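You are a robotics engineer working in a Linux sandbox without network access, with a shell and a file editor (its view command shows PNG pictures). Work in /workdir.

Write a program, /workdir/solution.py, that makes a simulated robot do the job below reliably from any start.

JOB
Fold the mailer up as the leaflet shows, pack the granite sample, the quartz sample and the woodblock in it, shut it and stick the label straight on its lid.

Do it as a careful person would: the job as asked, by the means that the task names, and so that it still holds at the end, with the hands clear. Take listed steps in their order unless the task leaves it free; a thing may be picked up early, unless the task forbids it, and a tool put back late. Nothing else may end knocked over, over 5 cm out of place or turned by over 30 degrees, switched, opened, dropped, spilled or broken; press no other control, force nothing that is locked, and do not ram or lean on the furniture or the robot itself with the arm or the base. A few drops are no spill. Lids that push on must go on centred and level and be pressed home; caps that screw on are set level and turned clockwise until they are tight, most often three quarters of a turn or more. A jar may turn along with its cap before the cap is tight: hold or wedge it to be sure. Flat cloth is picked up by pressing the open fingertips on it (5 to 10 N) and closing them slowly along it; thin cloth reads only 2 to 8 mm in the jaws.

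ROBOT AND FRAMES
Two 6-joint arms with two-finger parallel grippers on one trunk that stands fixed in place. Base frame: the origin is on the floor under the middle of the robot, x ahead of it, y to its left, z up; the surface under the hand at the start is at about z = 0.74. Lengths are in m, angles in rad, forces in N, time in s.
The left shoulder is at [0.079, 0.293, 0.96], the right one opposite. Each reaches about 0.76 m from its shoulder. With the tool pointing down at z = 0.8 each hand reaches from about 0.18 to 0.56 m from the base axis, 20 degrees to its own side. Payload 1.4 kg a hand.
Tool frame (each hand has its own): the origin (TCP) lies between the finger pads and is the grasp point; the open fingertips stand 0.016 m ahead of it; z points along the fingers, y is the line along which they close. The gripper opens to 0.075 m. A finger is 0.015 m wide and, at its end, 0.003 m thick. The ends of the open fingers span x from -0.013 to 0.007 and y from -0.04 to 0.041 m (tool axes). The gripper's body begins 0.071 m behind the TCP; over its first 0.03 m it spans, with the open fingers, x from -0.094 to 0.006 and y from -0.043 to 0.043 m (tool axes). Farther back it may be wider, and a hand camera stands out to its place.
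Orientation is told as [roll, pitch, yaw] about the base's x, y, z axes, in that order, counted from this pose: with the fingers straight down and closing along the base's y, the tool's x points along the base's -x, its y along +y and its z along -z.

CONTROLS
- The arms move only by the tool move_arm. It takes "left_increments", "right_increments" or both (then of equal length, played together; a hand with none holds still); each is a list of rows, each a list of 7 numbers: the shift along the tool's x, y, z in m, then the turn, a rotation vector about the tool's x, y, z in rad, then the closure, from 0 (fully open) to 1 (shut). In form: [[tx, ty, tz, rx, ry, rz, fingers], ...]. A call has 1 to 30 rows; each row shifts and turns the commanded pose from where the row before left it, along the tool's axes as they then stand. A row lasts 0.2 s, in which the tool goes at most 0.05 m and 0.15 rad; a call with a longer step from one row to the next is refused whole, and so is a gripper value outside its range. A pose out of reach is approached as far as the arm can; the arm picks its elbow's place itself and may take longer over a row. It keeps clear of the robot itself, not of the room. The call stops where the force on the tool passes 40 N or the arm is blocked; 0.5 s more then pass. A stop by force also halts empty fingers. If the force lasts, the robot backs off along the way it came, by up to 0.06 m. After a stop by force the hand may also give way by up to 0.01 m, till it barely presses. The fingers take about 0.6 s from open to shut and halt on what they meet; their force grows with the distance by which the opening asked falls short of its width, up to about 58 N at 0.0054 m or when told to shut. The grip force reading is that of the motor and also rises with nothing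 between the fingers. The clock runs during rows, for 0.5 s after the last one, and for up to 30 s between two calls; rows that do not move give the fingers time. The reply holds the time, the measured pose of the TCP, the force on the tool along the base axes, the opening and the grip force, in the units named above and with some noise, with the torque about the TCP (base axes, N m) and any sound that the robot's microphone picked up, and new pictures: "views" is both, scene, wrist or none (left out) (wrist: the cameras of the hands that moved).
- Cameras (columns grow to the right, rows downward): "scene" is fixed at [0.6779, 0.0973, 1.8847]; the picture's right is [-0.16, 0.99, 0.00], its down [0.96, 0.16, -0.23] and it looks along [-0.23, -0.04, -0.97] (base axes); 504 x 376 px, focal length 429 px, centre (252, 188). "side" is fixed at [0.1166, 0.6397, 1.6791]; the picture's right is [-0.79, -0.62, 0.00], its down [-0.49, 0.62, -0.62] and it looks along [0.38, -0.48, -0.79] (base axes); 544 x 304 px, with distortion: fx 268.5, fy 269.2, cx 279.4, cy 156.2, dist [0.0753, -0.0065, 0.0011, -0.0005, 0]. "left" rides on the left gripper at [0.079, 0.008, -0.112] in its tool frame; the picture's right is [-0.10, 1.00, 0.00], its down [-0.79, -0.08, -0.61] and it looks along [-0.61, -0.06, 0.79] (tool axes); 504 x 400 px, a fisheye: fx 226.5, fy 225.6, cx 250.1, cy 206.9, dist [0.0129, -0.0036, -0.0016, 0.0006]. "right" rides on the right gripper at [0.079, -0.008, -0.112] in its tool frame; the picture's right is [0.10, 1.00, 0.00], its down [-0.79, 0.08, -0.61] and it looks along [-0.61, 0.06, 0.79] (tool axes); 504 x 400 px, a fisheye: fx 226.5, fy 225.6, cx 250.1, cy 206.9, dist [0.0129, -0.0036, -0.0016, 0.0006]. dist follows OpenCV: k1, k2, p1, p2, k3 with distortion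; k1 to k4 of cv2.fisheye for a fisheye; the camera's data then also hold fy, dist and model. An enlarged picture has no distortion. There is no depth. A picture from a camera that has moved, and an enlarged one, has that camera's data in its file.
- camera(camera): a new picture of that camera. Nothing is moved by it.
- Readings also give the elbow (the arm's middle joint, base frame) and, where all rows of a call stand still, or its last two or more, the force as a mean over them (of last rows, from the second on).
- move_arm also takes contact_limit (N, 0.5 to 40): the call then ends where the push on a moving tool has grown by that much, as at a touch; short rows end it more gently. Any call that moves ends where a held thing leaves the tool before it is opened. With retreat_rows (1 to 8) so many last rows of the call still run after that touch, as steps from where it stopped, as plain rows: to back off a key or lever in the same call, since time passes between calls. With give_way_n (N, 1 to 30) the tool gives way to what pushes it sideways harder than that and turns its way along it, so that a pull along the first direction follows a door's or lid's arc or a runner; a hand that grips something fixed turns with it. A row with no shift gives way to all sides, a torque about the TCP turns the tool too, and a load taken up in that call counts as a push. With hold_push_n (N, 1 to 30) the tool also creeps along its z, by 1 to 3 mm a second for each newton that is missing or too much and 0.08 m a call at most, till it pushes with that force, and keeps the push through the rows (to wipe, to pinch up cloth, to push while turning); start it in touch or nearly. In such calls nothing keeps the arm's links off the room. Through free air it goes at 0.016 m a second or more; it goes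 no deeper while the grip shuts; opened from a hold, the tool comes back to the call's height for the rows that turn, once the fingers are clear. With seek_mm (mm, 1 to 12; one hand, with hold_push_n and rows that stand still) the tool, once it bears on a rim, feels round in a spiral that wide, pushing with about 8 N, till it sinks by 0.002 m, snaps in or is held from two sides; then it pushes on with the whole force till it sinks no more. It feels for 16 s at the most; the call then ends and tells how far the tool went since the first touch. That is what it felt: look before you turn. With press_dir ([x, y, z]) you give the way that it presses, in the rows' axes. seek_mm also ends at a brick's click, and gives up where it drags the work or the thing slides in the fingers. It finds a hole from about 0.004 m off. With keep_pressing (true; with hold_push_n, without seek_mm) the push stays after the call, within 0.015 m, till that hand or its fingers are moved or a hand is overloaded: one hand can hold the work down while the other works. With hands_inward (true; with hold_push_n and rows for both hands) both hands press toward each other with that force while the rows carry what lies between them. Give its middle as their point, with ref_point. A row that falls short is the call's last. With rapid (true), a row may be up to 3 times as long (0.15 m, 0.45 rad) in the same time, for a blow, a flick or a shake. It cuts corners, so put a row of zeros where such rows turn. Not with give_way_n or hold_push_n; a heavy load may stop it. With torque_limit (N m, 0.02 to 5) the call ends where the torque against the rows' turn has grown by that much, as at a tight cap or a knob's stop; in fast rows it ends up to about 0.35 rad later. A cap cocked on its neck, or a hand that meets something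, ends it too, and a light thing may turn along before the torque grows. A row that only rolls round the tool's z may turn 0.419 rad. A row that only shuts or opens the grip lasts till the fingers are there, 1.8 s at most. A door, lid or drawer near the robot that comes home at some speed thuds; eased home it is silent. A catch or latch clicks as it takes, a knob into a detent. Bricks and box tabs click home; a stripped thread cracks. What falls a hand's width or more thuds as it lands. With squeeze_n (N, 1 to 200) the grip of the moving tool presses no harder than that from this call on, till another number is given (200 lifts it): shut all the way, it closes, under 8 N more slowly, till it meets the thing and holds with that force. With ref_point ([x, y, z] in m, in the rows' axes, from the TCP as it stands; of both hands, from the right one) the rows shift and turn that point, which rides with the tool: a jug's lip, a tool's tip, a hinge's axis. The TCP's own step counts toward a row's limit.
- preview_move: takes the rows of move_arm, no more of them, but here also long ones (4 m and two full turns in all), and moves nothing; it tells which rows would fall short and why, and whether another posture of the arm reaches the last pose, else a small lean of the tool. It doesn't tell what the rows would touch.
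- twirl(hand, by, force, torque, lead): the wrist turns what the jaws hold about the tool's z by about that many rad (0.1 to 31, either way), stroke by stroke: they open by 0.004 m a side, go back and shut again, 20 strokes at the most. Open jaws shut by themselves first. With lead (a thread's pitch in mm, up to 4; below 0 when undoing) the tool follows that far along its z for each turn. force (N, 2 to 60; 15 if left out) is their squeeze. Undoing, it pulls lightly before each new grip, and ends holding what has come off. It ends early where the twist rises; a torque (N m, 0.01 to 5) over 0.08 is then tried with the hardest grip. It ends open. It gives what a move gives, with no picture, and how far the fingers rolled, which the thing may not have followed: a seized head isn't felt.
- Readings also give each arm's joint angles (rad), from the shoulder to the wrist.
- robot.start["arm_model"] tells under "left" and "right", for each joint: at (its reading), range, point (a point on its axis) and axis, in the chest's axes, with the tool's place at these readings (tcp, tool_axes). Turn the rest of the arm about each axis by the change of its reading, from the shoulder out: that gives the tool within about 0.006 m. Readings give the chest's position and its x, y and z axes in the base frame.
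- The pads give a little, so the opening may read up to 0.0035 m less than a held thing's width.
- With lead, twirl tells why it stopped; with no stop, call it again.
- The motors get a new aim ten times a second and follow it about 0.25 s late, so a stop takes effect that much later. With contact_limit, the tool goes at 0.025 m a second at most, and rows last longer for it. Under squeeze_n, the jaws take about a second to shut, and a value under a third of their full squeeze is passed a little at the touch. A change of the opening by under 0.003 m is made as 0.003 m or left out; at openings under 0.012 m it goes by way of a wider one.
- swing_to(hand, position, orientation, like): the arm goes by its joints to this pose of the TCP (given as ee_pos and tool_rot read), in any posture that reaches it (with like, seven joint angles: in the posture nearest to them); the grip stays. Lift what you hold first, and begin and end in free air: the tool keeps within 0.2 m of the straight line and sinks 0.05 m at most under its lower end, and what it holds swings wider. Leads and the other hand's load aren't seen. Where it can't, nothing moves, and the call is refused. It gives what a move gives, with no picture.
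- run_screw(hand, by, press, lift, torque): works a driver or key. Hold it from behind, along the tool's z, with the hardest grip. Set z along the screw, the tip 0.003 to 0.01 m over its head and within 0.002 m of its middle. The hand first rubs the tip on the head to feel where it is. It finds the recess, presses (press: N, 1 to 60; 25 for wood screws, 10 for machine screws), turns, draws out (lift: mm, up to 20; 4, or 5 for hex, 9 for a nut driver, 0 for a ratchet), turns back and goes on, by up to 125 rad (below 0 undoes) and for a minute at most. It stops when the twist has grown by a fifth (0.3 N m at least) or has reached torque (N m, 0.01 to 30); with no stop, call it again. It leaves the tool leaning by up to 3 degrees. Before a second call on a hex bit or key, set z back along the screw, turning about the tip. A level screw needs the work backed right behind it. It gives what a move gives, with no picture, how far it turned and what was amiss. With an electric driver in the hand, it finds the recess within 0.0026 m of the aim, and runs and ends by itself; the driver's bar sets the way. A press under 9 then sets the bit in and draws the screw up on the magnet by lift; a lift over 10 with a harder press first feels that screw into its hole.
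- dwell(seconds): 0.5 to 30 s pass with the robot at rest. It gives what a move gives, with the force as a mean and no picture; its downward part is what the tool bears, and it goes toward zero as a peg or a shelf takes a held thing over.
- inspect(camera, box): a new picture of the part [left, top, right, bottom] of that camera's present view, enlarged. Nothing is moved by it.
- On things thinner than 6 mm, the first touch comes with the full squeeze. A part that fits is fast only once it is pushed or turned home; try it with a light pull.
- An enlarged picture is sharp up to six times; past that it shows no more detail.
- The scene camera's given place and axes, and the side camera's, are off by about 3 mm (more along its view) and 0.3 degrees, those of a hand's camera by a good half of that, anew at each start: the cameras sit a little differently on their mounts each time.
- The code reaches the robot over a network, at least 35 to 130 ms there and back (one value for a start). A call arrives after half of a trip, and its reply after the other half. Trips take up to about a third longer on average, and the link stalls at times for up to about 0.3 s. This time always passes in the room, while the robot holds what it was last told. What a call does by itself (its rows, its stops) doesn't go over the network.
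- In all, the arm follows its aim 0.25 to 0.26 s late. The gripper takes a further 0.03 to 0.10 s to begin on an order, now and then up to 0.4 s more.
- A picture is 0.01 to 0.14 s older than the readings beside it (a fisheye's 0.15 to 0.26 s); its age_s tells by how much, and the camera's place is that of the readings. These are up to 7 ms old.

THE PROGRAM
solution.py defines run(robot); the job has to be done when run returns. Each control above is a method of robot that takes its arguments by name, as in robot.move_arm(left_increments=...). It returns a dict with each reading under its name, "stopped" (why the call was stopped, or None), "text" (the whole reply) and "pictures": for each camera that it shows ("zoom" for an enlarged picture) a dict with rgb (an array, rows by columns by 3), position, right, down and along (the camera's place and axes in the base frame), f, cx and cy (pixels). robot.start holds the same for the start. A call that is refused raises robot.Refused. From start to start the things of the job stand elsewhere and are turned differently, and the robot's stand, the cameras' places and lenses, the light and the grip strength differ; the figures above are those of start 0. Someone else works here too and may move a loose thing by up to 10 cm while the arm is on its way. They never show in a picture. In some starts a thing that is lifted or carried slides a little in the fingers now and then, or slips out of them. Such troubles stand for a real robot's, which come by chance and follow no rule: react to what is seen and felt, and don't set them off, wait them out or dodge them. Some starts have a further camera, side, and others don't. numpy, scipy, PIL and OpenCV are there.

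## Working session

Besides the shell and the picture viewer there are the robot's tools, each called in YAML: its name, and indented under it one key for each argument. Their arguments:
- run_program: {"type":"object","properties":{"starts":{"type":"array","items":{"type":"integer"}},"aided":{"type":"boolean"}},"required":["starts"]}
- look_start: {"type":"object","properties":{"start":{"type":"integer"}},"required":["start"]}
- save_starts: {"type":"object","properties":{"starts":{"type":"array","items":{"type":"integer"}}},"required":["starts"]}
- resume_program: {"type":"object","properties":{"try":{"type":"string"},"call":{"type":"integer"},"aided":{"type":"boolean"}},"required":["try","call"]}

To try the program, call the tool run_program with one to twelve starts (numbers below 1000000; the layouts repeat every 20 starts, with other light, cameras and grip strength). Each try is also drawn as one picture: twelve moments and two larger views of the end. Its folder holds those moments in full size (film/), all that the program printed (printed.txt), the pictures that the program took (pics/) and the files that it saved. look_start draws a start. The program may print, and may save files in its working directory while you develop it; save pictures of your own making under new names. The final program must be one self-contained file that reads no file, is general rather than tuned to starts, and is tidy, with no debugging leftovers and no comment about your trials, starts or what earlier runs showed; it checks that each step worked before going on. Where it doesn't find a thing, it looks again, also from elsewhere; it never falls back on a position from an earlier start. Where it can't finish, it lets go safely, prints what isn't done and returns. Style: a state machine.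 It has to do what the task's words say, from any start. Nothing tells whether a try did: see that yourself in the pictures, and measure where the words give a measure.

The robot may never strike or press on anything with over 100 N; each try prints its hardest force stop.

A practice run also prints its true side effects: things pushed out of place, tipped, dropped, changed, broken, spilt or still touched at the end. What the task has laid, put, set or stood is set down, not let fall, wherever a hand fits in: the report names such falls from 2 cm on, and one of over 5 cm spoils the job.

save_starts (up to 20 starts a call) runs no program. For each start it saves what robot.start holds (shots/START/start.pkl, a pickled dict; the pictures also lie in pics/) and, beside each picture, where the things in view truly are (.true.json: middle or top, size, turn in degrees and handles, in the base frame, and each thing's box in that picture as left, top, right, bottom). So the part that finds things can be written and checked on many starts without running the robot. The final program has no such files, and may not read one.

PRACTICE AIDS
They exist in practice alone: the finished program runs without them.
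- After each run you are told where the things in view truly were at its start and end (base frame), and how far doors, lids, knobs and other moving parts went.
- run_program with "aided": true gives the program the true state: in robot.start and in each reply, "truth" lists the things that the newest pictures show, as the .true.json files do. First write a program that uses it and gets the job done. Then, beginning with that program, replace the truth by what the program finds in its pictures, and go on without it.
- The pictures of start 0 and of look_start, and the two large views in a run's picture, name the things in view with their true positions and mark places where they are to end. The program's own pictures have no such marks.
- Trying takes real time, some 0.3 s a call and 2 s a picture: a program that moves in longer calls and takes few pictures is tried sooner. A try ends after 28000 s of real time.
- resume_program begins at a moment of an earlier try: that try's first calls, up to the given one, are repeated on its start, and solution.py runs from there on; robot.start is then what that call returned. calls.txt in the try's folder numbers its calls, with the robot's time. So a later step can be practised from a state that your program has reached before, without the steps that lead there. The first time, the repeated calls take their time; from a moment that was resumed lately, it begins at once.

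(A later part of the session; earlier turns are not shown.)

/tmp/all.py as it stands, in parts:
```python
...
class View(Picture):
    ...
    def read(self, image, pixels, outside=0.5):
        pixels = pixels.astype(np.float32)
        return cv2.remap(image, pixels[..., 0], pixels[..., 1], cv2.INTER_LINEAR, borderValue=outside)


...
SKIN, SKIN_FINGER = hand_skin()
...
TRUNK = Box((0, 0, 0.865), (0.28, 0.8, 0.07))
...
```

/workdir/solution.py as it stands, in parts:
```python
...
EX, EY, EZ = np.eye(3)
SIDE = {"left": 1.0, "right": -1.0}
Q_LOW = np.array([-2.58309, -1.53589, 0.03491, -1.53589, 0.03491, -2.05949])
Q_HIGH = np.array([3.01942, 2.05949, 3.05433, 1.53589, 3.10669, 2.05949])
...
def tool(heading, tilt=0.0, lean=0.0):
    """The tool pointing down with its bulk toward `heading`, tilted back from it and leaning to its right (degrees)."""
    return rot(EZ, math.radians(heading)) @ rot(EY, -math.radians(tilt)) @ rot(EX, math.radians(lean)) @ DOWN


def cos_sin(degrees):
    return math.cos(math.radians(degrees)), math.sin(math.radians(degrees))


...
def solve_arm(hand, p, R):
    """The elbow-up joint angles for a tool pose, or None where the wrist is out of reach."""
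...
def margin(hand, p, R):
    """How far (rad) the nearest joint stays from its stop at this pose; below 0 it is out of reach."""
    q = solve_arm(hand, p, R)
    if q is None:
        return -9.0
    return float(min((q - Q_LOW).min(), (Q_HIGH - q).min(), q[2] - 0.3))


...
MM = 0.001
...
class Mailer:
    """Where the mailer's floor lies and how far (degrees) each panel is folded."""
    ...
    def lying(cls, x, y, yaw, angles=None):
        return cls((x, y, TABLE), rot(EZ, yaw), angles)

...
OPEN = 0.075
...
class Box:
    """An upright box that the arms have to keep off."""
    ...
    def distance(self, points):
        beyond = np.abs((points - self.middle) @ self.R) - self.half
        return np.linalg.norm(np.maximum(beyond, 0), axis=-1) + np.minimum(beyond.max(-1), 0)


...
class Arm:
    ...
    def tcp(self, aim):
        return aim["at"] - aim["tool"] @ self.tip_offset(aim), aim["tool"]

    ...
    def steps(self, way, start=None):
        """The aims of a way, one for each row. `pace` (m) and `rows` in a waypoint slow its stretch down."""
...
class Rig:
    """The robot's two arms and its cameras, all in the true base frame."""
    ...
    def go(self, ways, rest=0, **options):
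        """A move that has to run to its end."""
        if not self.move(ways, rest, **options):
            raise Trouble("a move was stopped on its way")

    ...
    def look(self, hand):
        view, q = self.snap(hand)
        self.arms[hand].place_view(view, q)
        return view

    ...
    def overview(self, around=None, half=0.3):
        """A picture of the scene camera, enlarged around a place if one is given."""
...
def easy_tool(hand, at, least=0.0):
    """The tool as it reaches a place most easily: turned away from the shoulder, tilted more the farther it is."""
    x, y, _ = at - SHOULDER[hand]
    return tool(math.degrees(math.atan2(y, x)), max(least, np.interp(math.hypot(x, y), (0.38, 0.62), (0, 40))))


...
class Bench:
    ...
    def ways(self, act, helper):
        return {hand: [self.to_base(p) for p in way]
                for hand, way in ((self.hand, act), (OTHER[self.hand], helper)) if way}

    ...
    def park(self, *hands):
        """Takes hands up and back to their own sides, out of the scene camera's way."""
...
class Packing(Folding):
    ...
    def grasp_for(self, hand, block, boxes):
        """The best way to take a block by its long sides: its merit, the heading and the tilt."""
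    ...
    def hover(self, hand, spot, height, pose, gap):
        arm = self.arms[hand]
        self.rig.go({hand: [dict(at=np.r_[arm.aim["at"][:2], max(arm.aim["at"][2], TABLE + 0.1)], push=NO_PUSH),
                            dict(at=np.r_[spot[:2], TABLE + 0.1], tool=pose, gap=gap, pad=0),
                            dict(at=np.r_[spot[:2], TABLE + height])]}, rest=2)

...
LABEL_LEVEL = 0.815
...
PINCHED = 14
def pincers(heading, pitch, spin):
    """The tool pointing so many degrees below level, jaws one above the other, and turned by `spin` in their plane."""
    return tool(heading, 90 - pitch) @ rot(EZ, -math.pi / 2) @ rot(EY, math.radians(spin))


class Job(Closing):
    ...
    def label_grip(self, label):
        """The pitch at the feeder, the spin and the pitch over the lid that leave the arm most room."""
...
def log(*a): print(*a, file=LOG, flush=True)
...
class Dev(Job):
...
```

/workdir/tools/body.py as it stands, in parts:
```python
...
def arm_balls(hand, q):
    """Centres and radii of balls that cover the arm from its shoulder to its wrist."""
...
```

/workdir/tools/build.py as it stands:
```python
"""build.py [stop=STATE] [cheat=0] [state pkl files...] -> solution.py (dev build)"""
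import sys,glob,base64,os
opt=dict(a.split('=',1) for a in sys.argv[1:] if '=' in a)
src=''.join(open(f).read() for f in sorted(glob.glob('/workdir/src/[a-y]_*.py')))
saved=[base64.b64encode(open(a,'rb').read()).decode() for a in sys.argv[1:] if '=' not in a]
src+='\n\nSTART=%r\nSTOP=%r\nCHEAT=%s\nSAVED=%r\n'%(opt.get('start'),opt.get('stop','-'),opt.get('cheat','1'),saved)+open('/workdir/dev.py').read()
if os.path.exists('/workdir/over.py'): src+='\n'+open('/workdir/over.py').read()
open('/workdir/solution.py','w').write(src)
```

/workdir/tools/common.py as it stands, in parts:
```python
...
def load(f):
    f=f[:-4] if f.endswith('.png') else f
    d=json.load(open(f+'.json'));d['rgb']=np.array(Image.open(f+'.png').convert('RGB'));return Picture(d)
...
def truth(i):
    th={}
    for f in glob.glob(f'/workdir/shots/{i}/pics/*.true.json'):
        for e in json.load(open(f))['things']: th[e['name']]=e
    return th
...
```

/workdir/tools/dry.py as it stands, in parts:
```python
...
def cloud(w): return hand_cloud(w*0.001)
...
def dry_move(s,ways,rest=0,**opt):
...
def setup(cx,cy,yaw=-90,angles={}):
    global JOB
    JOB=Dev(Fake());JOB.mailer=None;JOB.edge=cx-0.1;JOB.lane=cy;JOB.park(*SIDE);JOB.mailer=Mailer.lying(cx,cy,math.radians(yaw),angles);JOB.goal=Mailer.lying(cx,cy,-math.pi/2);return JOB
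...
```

View /workdir/view/a.png

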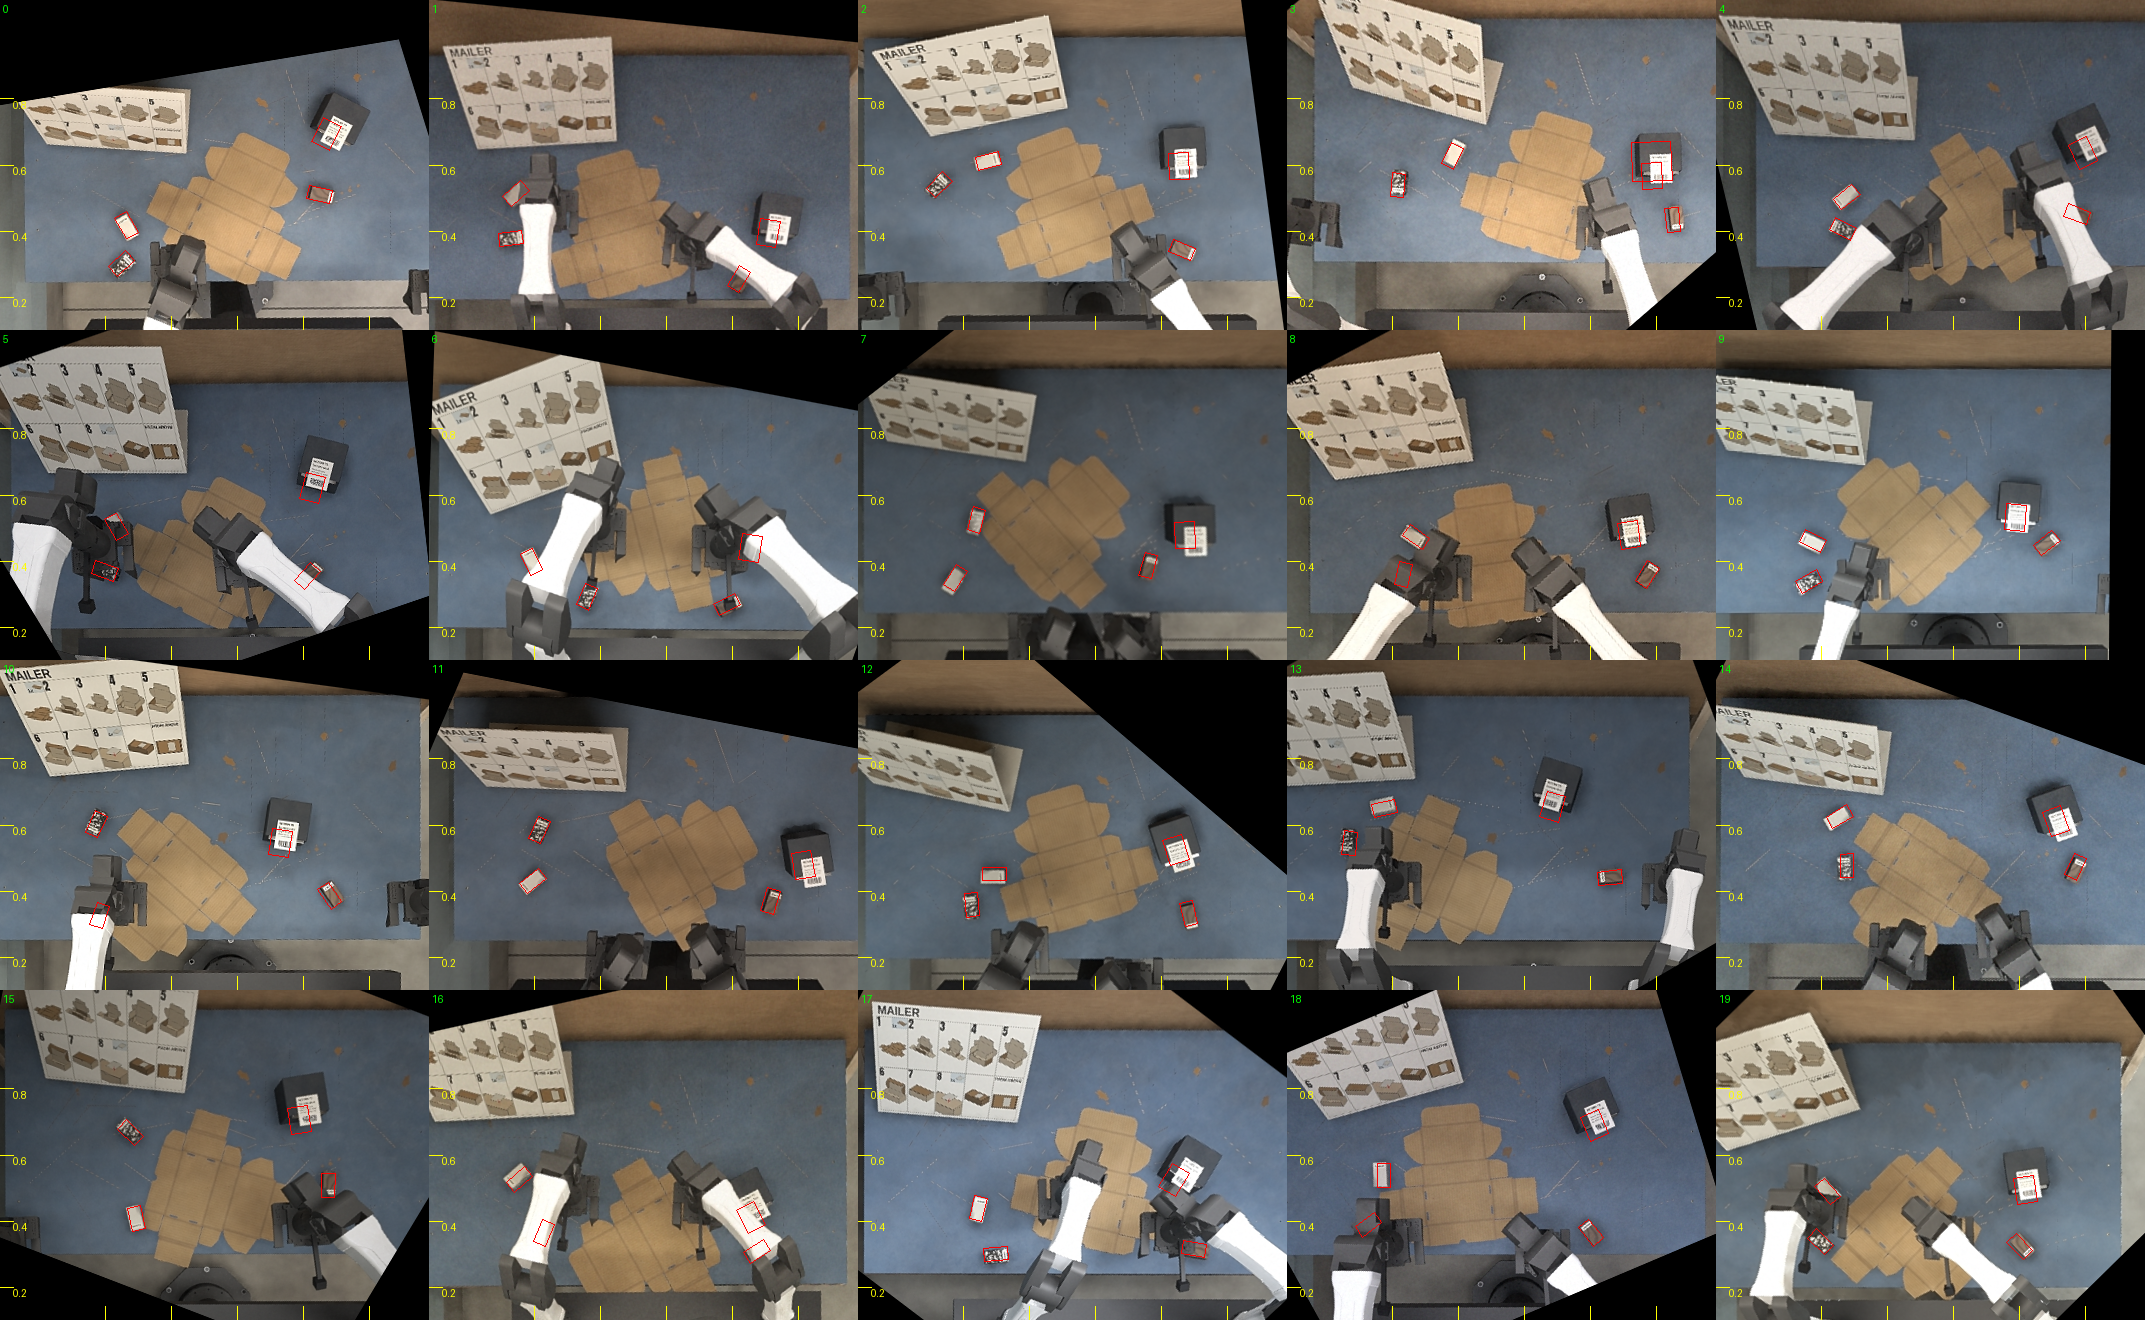

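```bash
cd /workdir; cat tools/swept.py; cat tools/body.py; python - <<'E'
import sys; sys.path.insert(0,'/workdir/tools')
exec(open('/workdir/tools/common.py').read())
for i in range(20):
    t=truth(i); l=t.get('label'); f=t.get('label feeder'); m=t.get('mailer')
    print(i, l and (l['centre'][:2], l['yaw']), f and (f['centre'],f['size'],f['yaw']), m and (m['centre'][:2],m['yaw']))
E
ls runs | head -70 | tr '\n' ' '
```

```text
"""lowest z (mm) of hands/arms over the mailer frame, per state -> /tmp/swept.pkl"""
import sys
sys.argv=['x']
exec(open('/workdir/tools/dry.py').read().split("if __name__")[0])
MAPS={}
def rec_move(s,ways,rest=0,**opt):
    aims={h:s.arms[h].steps(w) for h,w in ways.items()}
    if JOB.mailer and getattr(JOB,'cur',None):
        Z=MAPS.setdefault(JOB.cur,np.full((120,100),999.))
        for h,aa in aims.items():
            for aim in aa:
                p,R=s.arms[h].tcp(aim);pts=cloud(int(round(aim['gap']*200))*5)@R.T+p;q=solve_arm(h,p,R)
                if q is not None:
                    B=arm_balls(h,q)[8:];pts=np.r_[pts,*[B[:,:3]+B[:,3:]*d for d in ((0,0,-1),(.7,0,-.7),(-.7,0,-.7),(0,.7,-.7),(0,-.7,-.7))]]
                m=(pts-JOB.mailer.p)@JOB.mailer.R*1000;i=np.clip((m[:,0]+600)//10,0,119).astype(int);j=np.clip((m[:,1]+500)//10,0,99).astype(int)
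                np.minimum.at(Z,(i,j),m[:,2])
    return dry_move(s,ways,rest,**opt)
Rig.move=rec_move;STRIDE=1000
import io,contextlib
for cy in (-0.02,0.1):
    job=setup(0.34,cy);job.edge=0.245;state='front_wall'
    while state and state!='take_label':
        job.cur=state if state not in('to_middle',) else None
        with contextlib.redirect_stdout(io.StringIO()):
            if state=='pack': state='wings';continue
            state=getattr(job,state)()
pickle.dump(MAPS,open('/tmp/swept.pkl','wb'))
for st,Z in MAPS.items():
    for lim in (26,85,150):
        rows=[]
        for j in range(30,80,4):
            ii=np.where((Z[:,j:j+4]<lim).any(1))[0]
            if len(ii): rows.append('v%d:%d..%d'%(j*10-500,ii[0]*10-600,ii[-1]*10-590))
        if lim<100 or 1: print(st,lim,' '.join(rows))
from scipy.spatial import cKDTree

TIP = 0.016
FINGER = np.array([[0, -5, 2.5], [20, -23, 7], [30, -33, 9], [52, -54, 19], [68, -94, 26], [80, -94, 27]]) * 1e-3


def hand_cloud(opening, pitch=0.008):
    """Points on the hand's skin in the tool's frame."""
    pts = []
    for h in np.r_[0, 0.004, np.arange(0.008, 0.081, pitch)]:
        x0, t = np.interp(h, FINGER[:, 0], FINGER[:, 1]), np.interp(h, FINGER[:, 0], FINGER[:, 2])
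        for x in np.linspace(x0, 0.007, int((0.007 - x0) / pitch) + 2):
            pts += [(x, s * (opening / 2 + y), h) for s in (-1, 1) for y in (0, t / 2, t)]
    pts += [(x, y, h) for x in np.linspace(-0.096, 0.007, 11) for y in np.linspace(-0.043, 0.043, 9) for h in (0.08, 0.105)]
    pts += [(-0.044 + 0.029 * math.cos(a), 0.029 * math.sin(a), h)
            for a in np.linspace(0, 6.28, 16) for h in np.arange(0.11, 0.17, 0.011)]
    pts += [(-0.093, y, 0.126) for y in (-0.016, 0, 0.016)]
    pts += [(x, 0, 0.138) for x in np.arange(-0.01, 0.08, 0.01)]
    pts += [(0.088 + a, y, 0.138 + b) for a, b in ((0.016, 0), (0, 0.016), (-0.016, 0), (0, -0.016)) for y in (-0.019, 0, 0.019)]
    pts = np.array(pts)
    pts[:, 2] = TIP - pts[:, 2]
    return pts


def arm_balls(hand, q):
    """Centres and radii of balls that cover the arm from its shoulder to its wrist."""
    P, A, _, _ = chain(hand, q)
    balls = []
    for a, b, r in ((P[1], P[2], 0.045), (P[2], P[3], 0.045), (P[3], P[4], 0.045)):
        balls += [(*(a + (b - a) * k), r) for k in np.linspace(0, 1, int(np.linalg.norm(b - a) / 0.03) + 2)]
    balls += [(*(P[4] + A[4] * SIDE[hand] * k), 0.037) for k in (0.03, 0.06)]
    return np.array(balls)
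0 ([0.694, -0.269], -117.0) None ([0.404, 0.047], -116.0)
1 ([0.393, -0.308], -99.0) None ([0.349, 0.118], -74.0)
2 ([0.596, -0.253], -88.0) None ([0.415, 0.061], -70.0)
3 ([0.567, -0.387], -88.0) ([0.61, -0.385, 0.777], [0.12, 0.118, 0.075], -88.0) ([0.454, -0.037], -106.0)
4 ([0.636, -0.391], -65.0) None ([0.474, -0.094], 31.0)
5 ([0.621, -0.227], -105.0) None ([0.36, 0.131], -118.0)
6 ([0.44, -0.254], -98.0) None ([0.49, -0.028], 14.0)
7 ([0.478, -0.271], -88.0) None ([0.469, 0.162], -138.0)
8 ([0.478, -0.317], -82.0) None ([0.34, 0.088], -82.0)
9 ([0.532, -0.187], -95.0) None ([0.451, 0.098], -47.0)
10 ([0.546, -0.13], -98.0) None ([0.453, 0.157], 49.0)
11 ([0.478, -0.414], -81.0) None ([0.448, 0.02], -151.0)
12 ([0.525, -0.244], -72.0) None ([0.426, 0.05], -74.0)
13 ([0.656, -0.085], -107.0) None ([0.451, 0.333], 157.0)
14 ([0.612, -0.31], -70.0) None ([0.472, 0.073], 57.0)
15 ([0.705, -0.188], -81.0) None ([0.497, 0.134], 164.0)
16 ([0.411, -0.256], -63.0) None ([0.352, 0.002], 29.0)
17 ([0.524, -0.238], -121.0) None ([0.449, 0.017], -102.0)
18 ([0.689, -0.212], -67.0) None ([0.455, 0.194], -84.0)
19 ([0.493, -0.218], -81.0) None ([0.417, 0.177], 137.0)
002_start4 003_start2 004_start2 005_start2 006_start12 006_start17 006_start2 007_start12 007_start2 007_start8 008_start12 008_start17 008_start2 009_start12 009_start17 009_start2 010_start12 010_start17 010_start2 010_start8 011_start12 011_start17 011_start2 011_start3 011_start8 012_start12 012_start17 012_start2 012_start8 013_start12 013_start17 013_start2 014_start1 014_start12 014_start18 014_start2 014_start5 014_start8 015_start17 015_start2 015_start3 016_start1 016_start17 016_start18 016_start2 017_start1 017_start18 017_start2 018_start2 019_start2 020_start2 021_start2 022_start2 023_start2 024_start2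 025_start2 026_start2 027_start2 028_start2 029_start2 030_start2 031_start2 032_start2 033_start2 034_start2 035_start2 036_start2 037_start2 038_start2 039_start2 
```

```bash
cd /workdir; python tools/build.py; cat > /tmp/lane.py <<'E'
import sys
sys.argv=['x']
exec(open('/workdir/tools/dry.py').read().split("if __name__")[0])
import io,contextlib,json,glob
PTS={}
def rec_move(s,ways,rest=0,**opt):
    aims={h:s.arms[h].steps(w) for h,w in ways.items()}
    if JOB.mailer and getattr(JOB,'cur',None):
        fr=[f for f in _i.stack() if f.filename=='solution.py' and f.function not in ('go','work','move','run')]
        key='<'.join('%s:%d'%(f.function,f.lineno) for f in fr[:2])+JOB.hand[0]
        for h,aa in aims.items():
            for aim in aa:
                p,R=s.arms[h].tcp(aim);pts=cloud(int(round(aim['gap']*200))*5)@R.T+p;q=solve_arm(h,p,R)
                if q is not None:
                    B=arm_balls(h,q)[8:];pts=np.r_[pts,*[B[:,:3]+B[:,3:]*d for d in ((0,0,-1),(.7,0,-.7),(-.7,0,-.7),(0,.7,-.7),(0,-.7,-.7))]]
                m=(pts-JOB.mailer.p)@JOB.mailer.R
                PTS.setdefault((JOB.cur,key),[]).append(m[m[:,2]<0.11])
    return dry_move(s,ways,rest,**opt)
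Rig.move=rec_move;STRIDE=1000
job=setup(0.34,0.1);job.edge=0.245;state='front_wall'
while state and state!='take_label':
    job.cur=state if state not in('to_middle',) else None
    with contextlib.redirect_stdout(io.StringIO()):
        if state=='pack': state='wings';continue
        state=getattr(job,state)()
pickle.dump({k:np.concatenate(v) for k,v in PTS.items()},open('/tmp/pts.pkl','wb'))
E
time python /tmp/lane.py; cat > /tmp/lane2.py <<'E'
exec(open('/workdir/tools/common.py').read())
P=pickle.load(open('/tmp/pts.pkl','rb'));P={k:v[v[:,0]>0.1] for k,v in P.items() if k[0]!='front_wall'}
for i in range(20):
    l=truth(i)['label'];a=math.radians(l['yaw']+90);d=np.array([math.cos(a),math.sin(a)])
    F=Box((*(np.array(l['centre'][:2])+0.043*d),0.7775),(0.118,0.12,0.075),a);L=Box((*l['centre'][:2],0.812),(0.08,0.1,0.01),a)
    out=[]
    for cy in (0.03,0.07,0.11,0.14,0.17):
        m=Mailer.lying(0.395,cy,-math.pi/2)
        w=min((min(F.distance(v@m.R.T+m.p).min(),L.distance(v@m.R.T+m.p).min()),k) for k,v in P.items() if len(v))
        out.append('%.2f:%4.0f %s'%(cy,w[0]*1000,w[1][1] if w[0]<0.02 else ''))
    print(i,' | '.join(out))
E
python /tmp/lane2.py
```

```text
0 0.03: 136  | 0.07: 154  | 0.11: 173  | 0.14: 192  | 0.17: 213 
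1 0.03:  -8 pry:969<side:1084r | 0.07:  23  | 0.11:  62  | 0.14:  91  | 0.17: 120 
2 0.03:  26  | 0.07:  59  | 0.11:  90  | 0.14:  99  | 0.17: 114 
3 0.03:  88  | 0.07: 120  | 0.11: 155  | 0.14: 183  | 0.17: 210 
4 0.03: 144  | 0.07: 171  | 0.11: 199  | 0.14: 222  | 0.17: 246 
5 0.03:  52  | 0.07:  62  | 0.11:  83  | 0.14: 107  | 0.17: 133 
6 0.03: -15 pry:969<side:1084r | 0.07: -12 pry:969<side:1084r | 0.11:   4 pry:969<side:1084r | 0.14:  31  | 0.17:  60 
7 0.03:  -5 pry:969<side:1084r | 0.07:  -4 pry:969<side:1084r | 0.11:  16 pry:969<side:1084r | 0.14:  46  | 0.17:  75 
8 0.03:  -2 pry:969<side:1084r | 0.07:  23  | 0.11:  62  | 0.14:  92  | 0.17: 121 
9 0.03:  -5 fold_over:986<back_ear:1075r | 0.07:  -3 pry:969<back_ear:1068r | 0.11:  23  | 0.14:  25  | 0.17:  31 
10 0.03:  -5 fold_over:986<back_ear:1075r | 0.07:  -5 pry:969<back_ear:1068r | 0.11:  -5 pry:969<back_ear:1068r | 0.14:   5 pry:969<back_ear:1068r | 0.17:  25 
11 0.03:  79  | 0.07: 118  | 0.11: 157  | 0.14: 187  | 0.17: 216 
12 0.03:   3 pry:969<back_ear:1068r | 0.07:   6 pry:969<side:1084r | 0.11:  16 pry:969<side:1084r | 0.14:  38  | 0.17:  63 
13 0.03:  54  | 0.07:  62  | 0.11:  67  | 0.14:  76  | 0.17:  84 
14 0.03:  81  | 0.07: 102  | 0.11: 124  | 0.14: 145  | 0.17: 167 
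15 0.03: 110  | 0.07: 117  | 0.11: 125  | 0.14: 137  | 0.17: 154 
16 0.03: -36 pry:969<side:1084r | 0.07: -24 pry:969<side:1084r | 0.11:  -7 pry:969<side:1084r | 0.14:   4 pry:969<side:1084r | 0.17:  24 
17 0.03:  -0 pry:969<back_ear:1068r | 0.07:  13 pry:969<side:1084r | 0.11:  34  | 0.14:  49  | 0.17:  65 
18 0.03:  92  | 0.07: 101  | 0.11: 120  | 0.14: 140  | 0.17: 161 
19 0.03: -13 pry:969<back_ear:1068r | 0.07:  -5 pry:969<side:1084r | 0.11:  -5 pry:969<side:1084r | 0.14:   6 pry:969<side:1084r | 0.17:  26 
real	0m3.921s
user	0m3.917s
sys	0m0.152s
```

```bash
cd /workdir; python tools/dry.py ears 0.395,0.05 0.395,0.15 fron:88 stop=pack 2>&1 | grep -v '^[a-z_]* [0-9]* s' | sed -E "s/ [lr]:[a-z]+=-?[0-9]+@[0-9]+//g" | grep -E "=.*=|--" | cut -c1-170
```

```text
-- 0.395,0.05
   back_wall:1136 r n=11 hh'=13@4
-- 0.395,0.15
   front_ear:1048<ears:1021 r n=38 mr=3@6 mr'=4@6
   pry:969<side:1084 r n=34 mr=2@32 mr'=-5@32
   pry:971<side:1084 r n=6 mr=2@2 mr'=-5@0
   back_wall:1136 r n=11 hh'=13@4
```

```bash
cd /workdir; cat > /tmp/aims.py <<'E'
import sys
sys.argv=['x']
exec(open('/workdir/tools/dry.py').read().split("if __name__")[0])
import io,contextlib,json,glob
AIMS=[]
def rec_move(s,ways,rest=0,**opt):
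    aims={h:s.arms[h].steps(w) for h,w in ways.items()}
    if JOB.mailer and getattr(JOB,'cur',None):
        fr=[f for f in _i.stack() if f.filename=='solution.py' and f.function not in ('go','work','move','run')]
        key='<'.join('%s:%d'%(f.function,f.lineno) for f in fr[:2])+JOB.hand[0]
        if 'park' not in key:
          for h,aa in aims.items():
            for k,aim in enumerate(aa):
                p,R=s.arms[h].tcp(aim);m=JOB.mailer
                if k%2==0 and aim['at'][2]<1.0 and (k>=len(aa)-3 or aim['at'][2]<0.81 or JOB.cur in('wings','tuck','shut')): AIMS.append((JOB.cur,key,h,(p-m.p)@m.R,m.R.T@R,aim['gap']))
    return dry_move(s,ways,rest,**opt)
Rig.move=rec_move;STRIDE=1000
job=setup(0.395,0.05,angles={'front':88});job.edge=0.245;state='ears'
while state:
    job.cur=state
    with contextlib.redirect_stdout(io.StringIO()):
        if state=='pack': state='wings';continue
        if state=='take_label': break
        state=getattr(job,state)()
pickle.dump(AIMS,open('/tmp/aims.pkl','wb'));print(len(AIMS))
E
python /tmp/aims.py; cat > /tmp/reach.py <<'E'
exec(open('/workdir/tools/common.py').read())
A=pickle.load(open('/tmp/aims.pkl','rb'))
for yaw in (-10,0,10):
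  for cx in (0.37,0.395,0.42):
    out=[]
    for cy in (0.05,0.11,0.14,0.17):
        m=Mailer.lying(cx,cy,math.radians(yaw-90))
        w=min((margin(h,m.p+m.R@p,m.R@R),key,h,k) for k,(st,key,h,p,R,g) in enumerate(A))
        st,key,h,p,R,g=A[w[3]];q=solve_arm(h,m.p+m.R@p,m.R@R)
        j='-' if q is None else np.argmin(np.r_[np.minimum(q-Q_LOW,Q_HIGH-q),q[2]-.3])+1
        out.append('%4.0f %-22s%s J%s'%(max(-99,math.degrees(w[0])),w[1][:22],h[0],j))
    print(yaw,cx,'|'.join(out))
E
python /tmp/reach.py
```

```text
506
-10 0.37  -11 front_ear:1048<ears:10r J6| -24 wing:1302<wings:1314l l J4| -99 wing:1302<wings:1314l l J-| -99 wing:1302<wings:1314l l J-
-10 0.395  -99 wing:1302<wings:1314l l J-| -99 wing:1302<wings:1314l l J-| -99 wing:1302<wings:1314l l J-| -99 wing:1302<wings:1314l l J-
-10 0.42  -99 wing:1302<wings:1314l l J-| -99 wing:1302<wings:1314l l J-| -99 wing:1302<wings:1314l l J-| -99 pry:969<side:1084r    r J-
0 0.37   11 front_ear:1048<ears:10r J6|   3 front_ear:1048<ears:10r J6|  -4 wing:1302<wings:1314l l J4| -99 shut:1365r            r J-
0 0.395   16 front_ear:1048<ears:10r J6|  -0 wing:1302<wings:1314l l J4| -99 shut:1365r            r J-| -99 back_wall:1115r       r J-
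0 0.42   12 wing:1302<wings:1314l l J4| -99 shut:1365r            r J-| -99 back_wall:1115r       r J-| -99 back_wall:1115r       r J-
10 0.37    7 front_ear:1048<ears:10l J6| -99 shut:1365r            r J-| -99 shut:1362r            r J-| -99 back_wall:1115r       r J-
10 0.395  -99 shut:1365r            r J-| -99 shut:1362r            r J-| -99 back_wall:1115r       r J-| -99 back_wall:1115r       r J-
10 0.42  -99 shut:1362r            r J-| -99 back_wall:1115r       r J-| -99 back_ear:1065<ears:102r J-| -99 back_ear:1065<ears:102r J-
```

```bash
cd /workdir; cat > /tmp/lane3.py <<'E'
exec(open('/workdir/tools/common.py').read())
P=pickle.load(open('/tmp/pts.pkl','rb'));P={k:v[v[:,0]>0.1] for k,v in P.items() if k[0]!='front_wall'};P={k:v for k,v in P.items() if len(v)}
A=pickle.load(open('/tmp/aims.pkl','rb'))
early=('ears','sides')
print('reach in ears+sides')
for yaw in (-10,0,10):
  for cx in (0.33,0.35,0.37,0.395):
    out=[]
    for cy in (0.08,0.11,0.14,0.17):
        m=Mailer.lying(cx,cy,math.radians(yaw-90));ws=[]
        for k,(st,key,h,p,R,g) in enumerate(A):
            if st in early:
                p,R=m.p+m.R@p,m.R@R;ws.append((min(math.degrees(margin(h,p,R)),(TRUNK.distance(p+SKIN@R.T).min()-0.0)*1000),key,h,k))
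        w=min(ws);st,key,h,p,R,g=A[w[3]];q=solve_arm(h,m.p+m.R@p,m.R@R)
        j='-' if q is None else np.argmin(np.r_[np.minimum(q-Q_LOW,Q_HIGH-q),q[2]-.3])+1
        out.append('%4.0f %-20s%s J%s'%(max(-99,w[0]),w[1][:20],h[0],j))
    print(yaw,cx,'|'.join(out))
def boxes(i):
    l=truth(i)['label'];a=math.radians(l['yaw']+90);d=np.array([math.cos(a),math.sin(a)])
    return Box((*(np.array(l['centre'][:2])+0.043*d),0.7775),(0.118,0.12,0.075),a),Box((*l['centre'][:2],0.812),(0.08,0.1,0.01),a)
for i in (1,6,7,8,9,10,12,16,17,19):
    F,L=boxes(i);out=[]
    for cy in (0.06,0.09):
        m=Mailer.lying(0.395,cy,-math.pi/2)
        w=min((min(F.distance(v@m.R.T+m.p).min(),L.distance(v@m.R.T+m.p).min()),k) for k,v in P.items() if k[0] not in early)
        out.append('B %.2f:%4.0f %s'%(cy,w[0]*1000,w[1][1] if w[0]<0.02 else ''))
    for cx,cy in ((.37,.08),(.37,.11),(.37,.14),(.35,.08),(.35,.11),(.35,.14)):
        m=Mailer.lying(cx,cy,-math.pi/2)
        w=min((min(F.distance(v@m.R.T+m.p).min(),L.distance(v@m.R.T+m.p).min()),k) for k,v in P.items() if k[0] in early)
        out.append('%.2f,%.2f:%3.0f'%(cx,cy,w[0]*1000))
    print(i,' | '.join(out))
E
python /tmp/lane3.py
```

```text
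reach in ears+sides
-10 0.33  -25 front_ear:1048<ears:r J6| -25 front_ear:1048<ears:r J6| -27 front_ear:1048<ears:r J6| -28 front_ear:1048<ears:r J6
-10 0.35  -19 front_ear:1048<ears:r J6| -21 front_ear:1048<ears:r J6| -23 front_ear:1048<ears:r J6| -25 front_ear:1048<ears:r J6
-10 0.37  -14 front_ear:1048<ears:r J6| -17 front_ear:1048<ears:r J6| -19 front_ear:1048<ears:r J6| -21 front_ear:1048<ears:r J6
-10 0.395   -9 front_ear:1048<ears:r J6| -12 front_ear:1048<ears:r J6| -15 front_ear:1048<ears:r J6| -17 front_ear:1048<ears:r J6
0 0.33  -26 front_ear:1048<ears:l J3| -26 front_ear:1048<ears:l J3| -26 front_ear:1048<ears:l J3| -26 front_ear:1048<ears:l J3
0 0.35  -10 front_ear:1048<ears:l J3| -10 front_ear:1048<ears:l J3| -10 front_ear:1048<ears:l J3| -10 front_ear:1048<ears:l J3
0 0.37    6 nudge_front:1060<earl J3|   3 front_ear:1048<ears:r J6|  -0 front_ear:1048<ears:r J6|  -4 pry:971<side:1084r  r J4
0 0.395   12 front_ear:1048<ears:r J6|   8 front_ear:1048<ears:r J6|   2 pry:971<side:1084r  r J4| -99 pry:971<side:1084r  r J-
10 0.33  -34 nudge_front:1056<earl J3| -34 nudge_front:1056<earl J3| -34 nudge_front:1056<earl J3| -34 nudge_front:1056<earl J3
10 0.35  -23 nudge_front:1060<earl J3| -23 nudge_front:1060<earl J3| -23 nudge_front:1060<earl J3| -23 nudge_front:1060<earl J3
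10 0.37   -6 nudge_front:1056<earl J3|  -6 nudge_front:1056<earl J3|  -6 nudge_front:1056<earl J3|  -6 nudge_front:1056<earl J3
10 0.395   12 nudge_front:1060<earl J3|  10 front_ear:1048<ears:l J3|   3 pry:971<side:1084r  r J4| -99 pry:969<side:1084r  r J-
1 B 0.06:  32  | B 0.09:  60  | 0.37,0.08: 29 | 0.37,0.11: 58 | 0.37,0.14: 87 | 0.35,0.08: 26 | 0.35,0.11: 55 | 0.35,0.14: 84
6 B 0.06:  11 roll:1149<second_side:1181r | B 0.09:  19 roll:1149<second_side:1181r | 0.37,0.08: -5 | 0.37,0.11:  3 | 0.37,0.14: 28 | 0.35,0.08: -5 | 0.35,0.11:  5 | 0.35,0.14: 30
7 B 0.06:  35  | B 0.09:  52  | 0.37,0.08:  2 | 0.37,0.11: 27 | 0.37,0.14: 51 | 0.35,0.08: 17 | 0.35,0.11: 32 | 0.35,0.14: 60
8 B 0.06:  67  | B 0.09:  92  | 0.37,0.08: 38 | 0.37,0.11: 66 | 0.37,0.14: 95 | 0.35,0.08: 49 | 0.35,0.11: 73 | 0.35,0.14:101
9 B 0.06:  43  | B 0.09:  69  | 0.37,0.08:  3 | 0.37,0.11: 25 | 0.37,0.14: 49 | 0.35,0.08: 10 | 0.35,0.11: 29 | 0.35,0.14: 57
10 B 0.06:  -0 back_wall:1119r | B 0.09:  21  | 0.37,0.08:  4 | 0.37,0.11:  4 | 0.37,0.14:  7 | 0.35,0.08: 17 | 0.35,0.11: 21 | 0.35,0.14: 24
12 B 0.06:  68  | B 0.09:  72  | 0.37,0.08: 27 | 0.37,0.11: 36 | 0.37,0.14: 54 | 0.35,0.08: 47 | 0.35,0.11: 55 | 0.35,0.14: 68
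16 B 0.06:   7 roll:1149<second_side:1181r | B 0.09:  13 roll:1149<second_side:1181r | 0.37,0.08:-15 | 0.37,0.11: -5 | 0.37,0.14:  9 | 0.35,0.08:-11 | 0.35,0.11: -1 | 0.35,0.14: 18
17 B 0.06:  75  | B 0.09:  90  | 0.37,0.08: 38 | 0.37,0.11: 55 | 0.37,0.14: 71 | 0.35,0.08: 44 | 0.35,0.11: 71 | 0.35,0.14: 88
19 B 0.06:  45  | B 0.09:  43  | 0.37,0.08:  7 | 0.37,0.11:  6 | 0.37,0.14: 12 | 0.35,0.08: 21 | 0.35,0.11: 21 | 0.35,0.14: 29
```

```bash
cd /workdir; grep -il "someone\|moved by\|was moved" runs/*/*.txt | head; ls runs/046*; cat > over.py <<'E'
def gather(s):
    s.rig.overview(); T = dict(s.tap.truth)
    for c, h in (((0.45, 0.42, 0.74), 0.28), ((0.5, -0.32, 0.74), 0.3)):
        s.rig.overview(np.array(c), h); T.update(s.tap.truth)
    e = T["label"]; label = np.r_[e["centre"][:2], math.radians(e["yaw"] + 90)]
    s.rig.overview(np.array(e["centre"]) + (0.02, 0, 0), 0.11)
    for n, hand in (("granite sample", "left"), ("quartz sample", "left"), ("woodblock", "right")):
        if n not in T: continue
        b = np.r_[T[n]["centre"][:2], math.radians(T[n]["yaw"] + 90)]
        l = np.array([math.cos(label[2]), math.sin(label[2])])
        boxes = [Box((*(label[:2] + 0.03 * l), 0.78), (0.16, 0.13, 0.08), label[2])]
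        m, heading, tilt = s.grasp_for(hand, b, boxes)
        pose = tool(heading, tilt) if m > 0.005 else easy_tool(hand, np.r_[b[:2], 0.76], 12)
        try:
            s.hover(hand, b, 0.05 if hand == "left" or m > 0.005 else 0.1, pose, OPEN if m > 0.005 else 0.0); s.rig.look(hand); log(n, m, s.tap.n)
            s.rig.go({hand: [dict(at=np.r_[b[:2], 0.85])]})
        except Trouble as t: log(n, t)
    s.park(*SIDE)
    keep = s.mailer; s.mailer = Mailer.lying(0.395, 0.05, -math.pi / 2)
    pitch, spin, _ = s.label_grip(label); s.mailer = keep
    ahead = np.array([math.cos(label[2]), math.sin(label[2]), 0]); edge = np.r_[label[:2], LABEL_LEVEL] - 0.04 * ahead
    below = PINCHED * math.tan(math.radians(pitch)) + 2; gap = min((below + 12) / cos_sin(pitch)[0], 70)
    pose = pincers(math.degrees(label[2]), pitch, spin)
    place = lambda depth, height: edge + (depth * ahead + height * EZ) * MM
    s.rig.go({"right": [dict(at=place(-25, 50), tool=pose, gap=gap * MM, pad=1)]}, rest=2); s.rig.look("right")
    s.rig.go({"right": [dict(at=place(-20, -below), pace=0.012)]}, rest=2); s.rig.look("right"); log("label", pitch, spin, s.tap.n, (s.arms["right"].tip - s.arms["right"].aim["at"]) * 1000)
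    s.rig.overview(edge, 0.09)
    s.rig.go({"right": [dict(at=place(-25, 50))]})
    return None
Dev.to_edge = gather
E
python tools/build.py cheat=0; python -c "
import ast;ast.parse(open('/workdir/solution.py').read())"
```

```text
calls.txt
film
film.png
log.txt
pics
printed.txt
solution.py
state_441_lay_label.pkl
state_467_rub.pkl
state_501_None.pkl
trace.pkl
```

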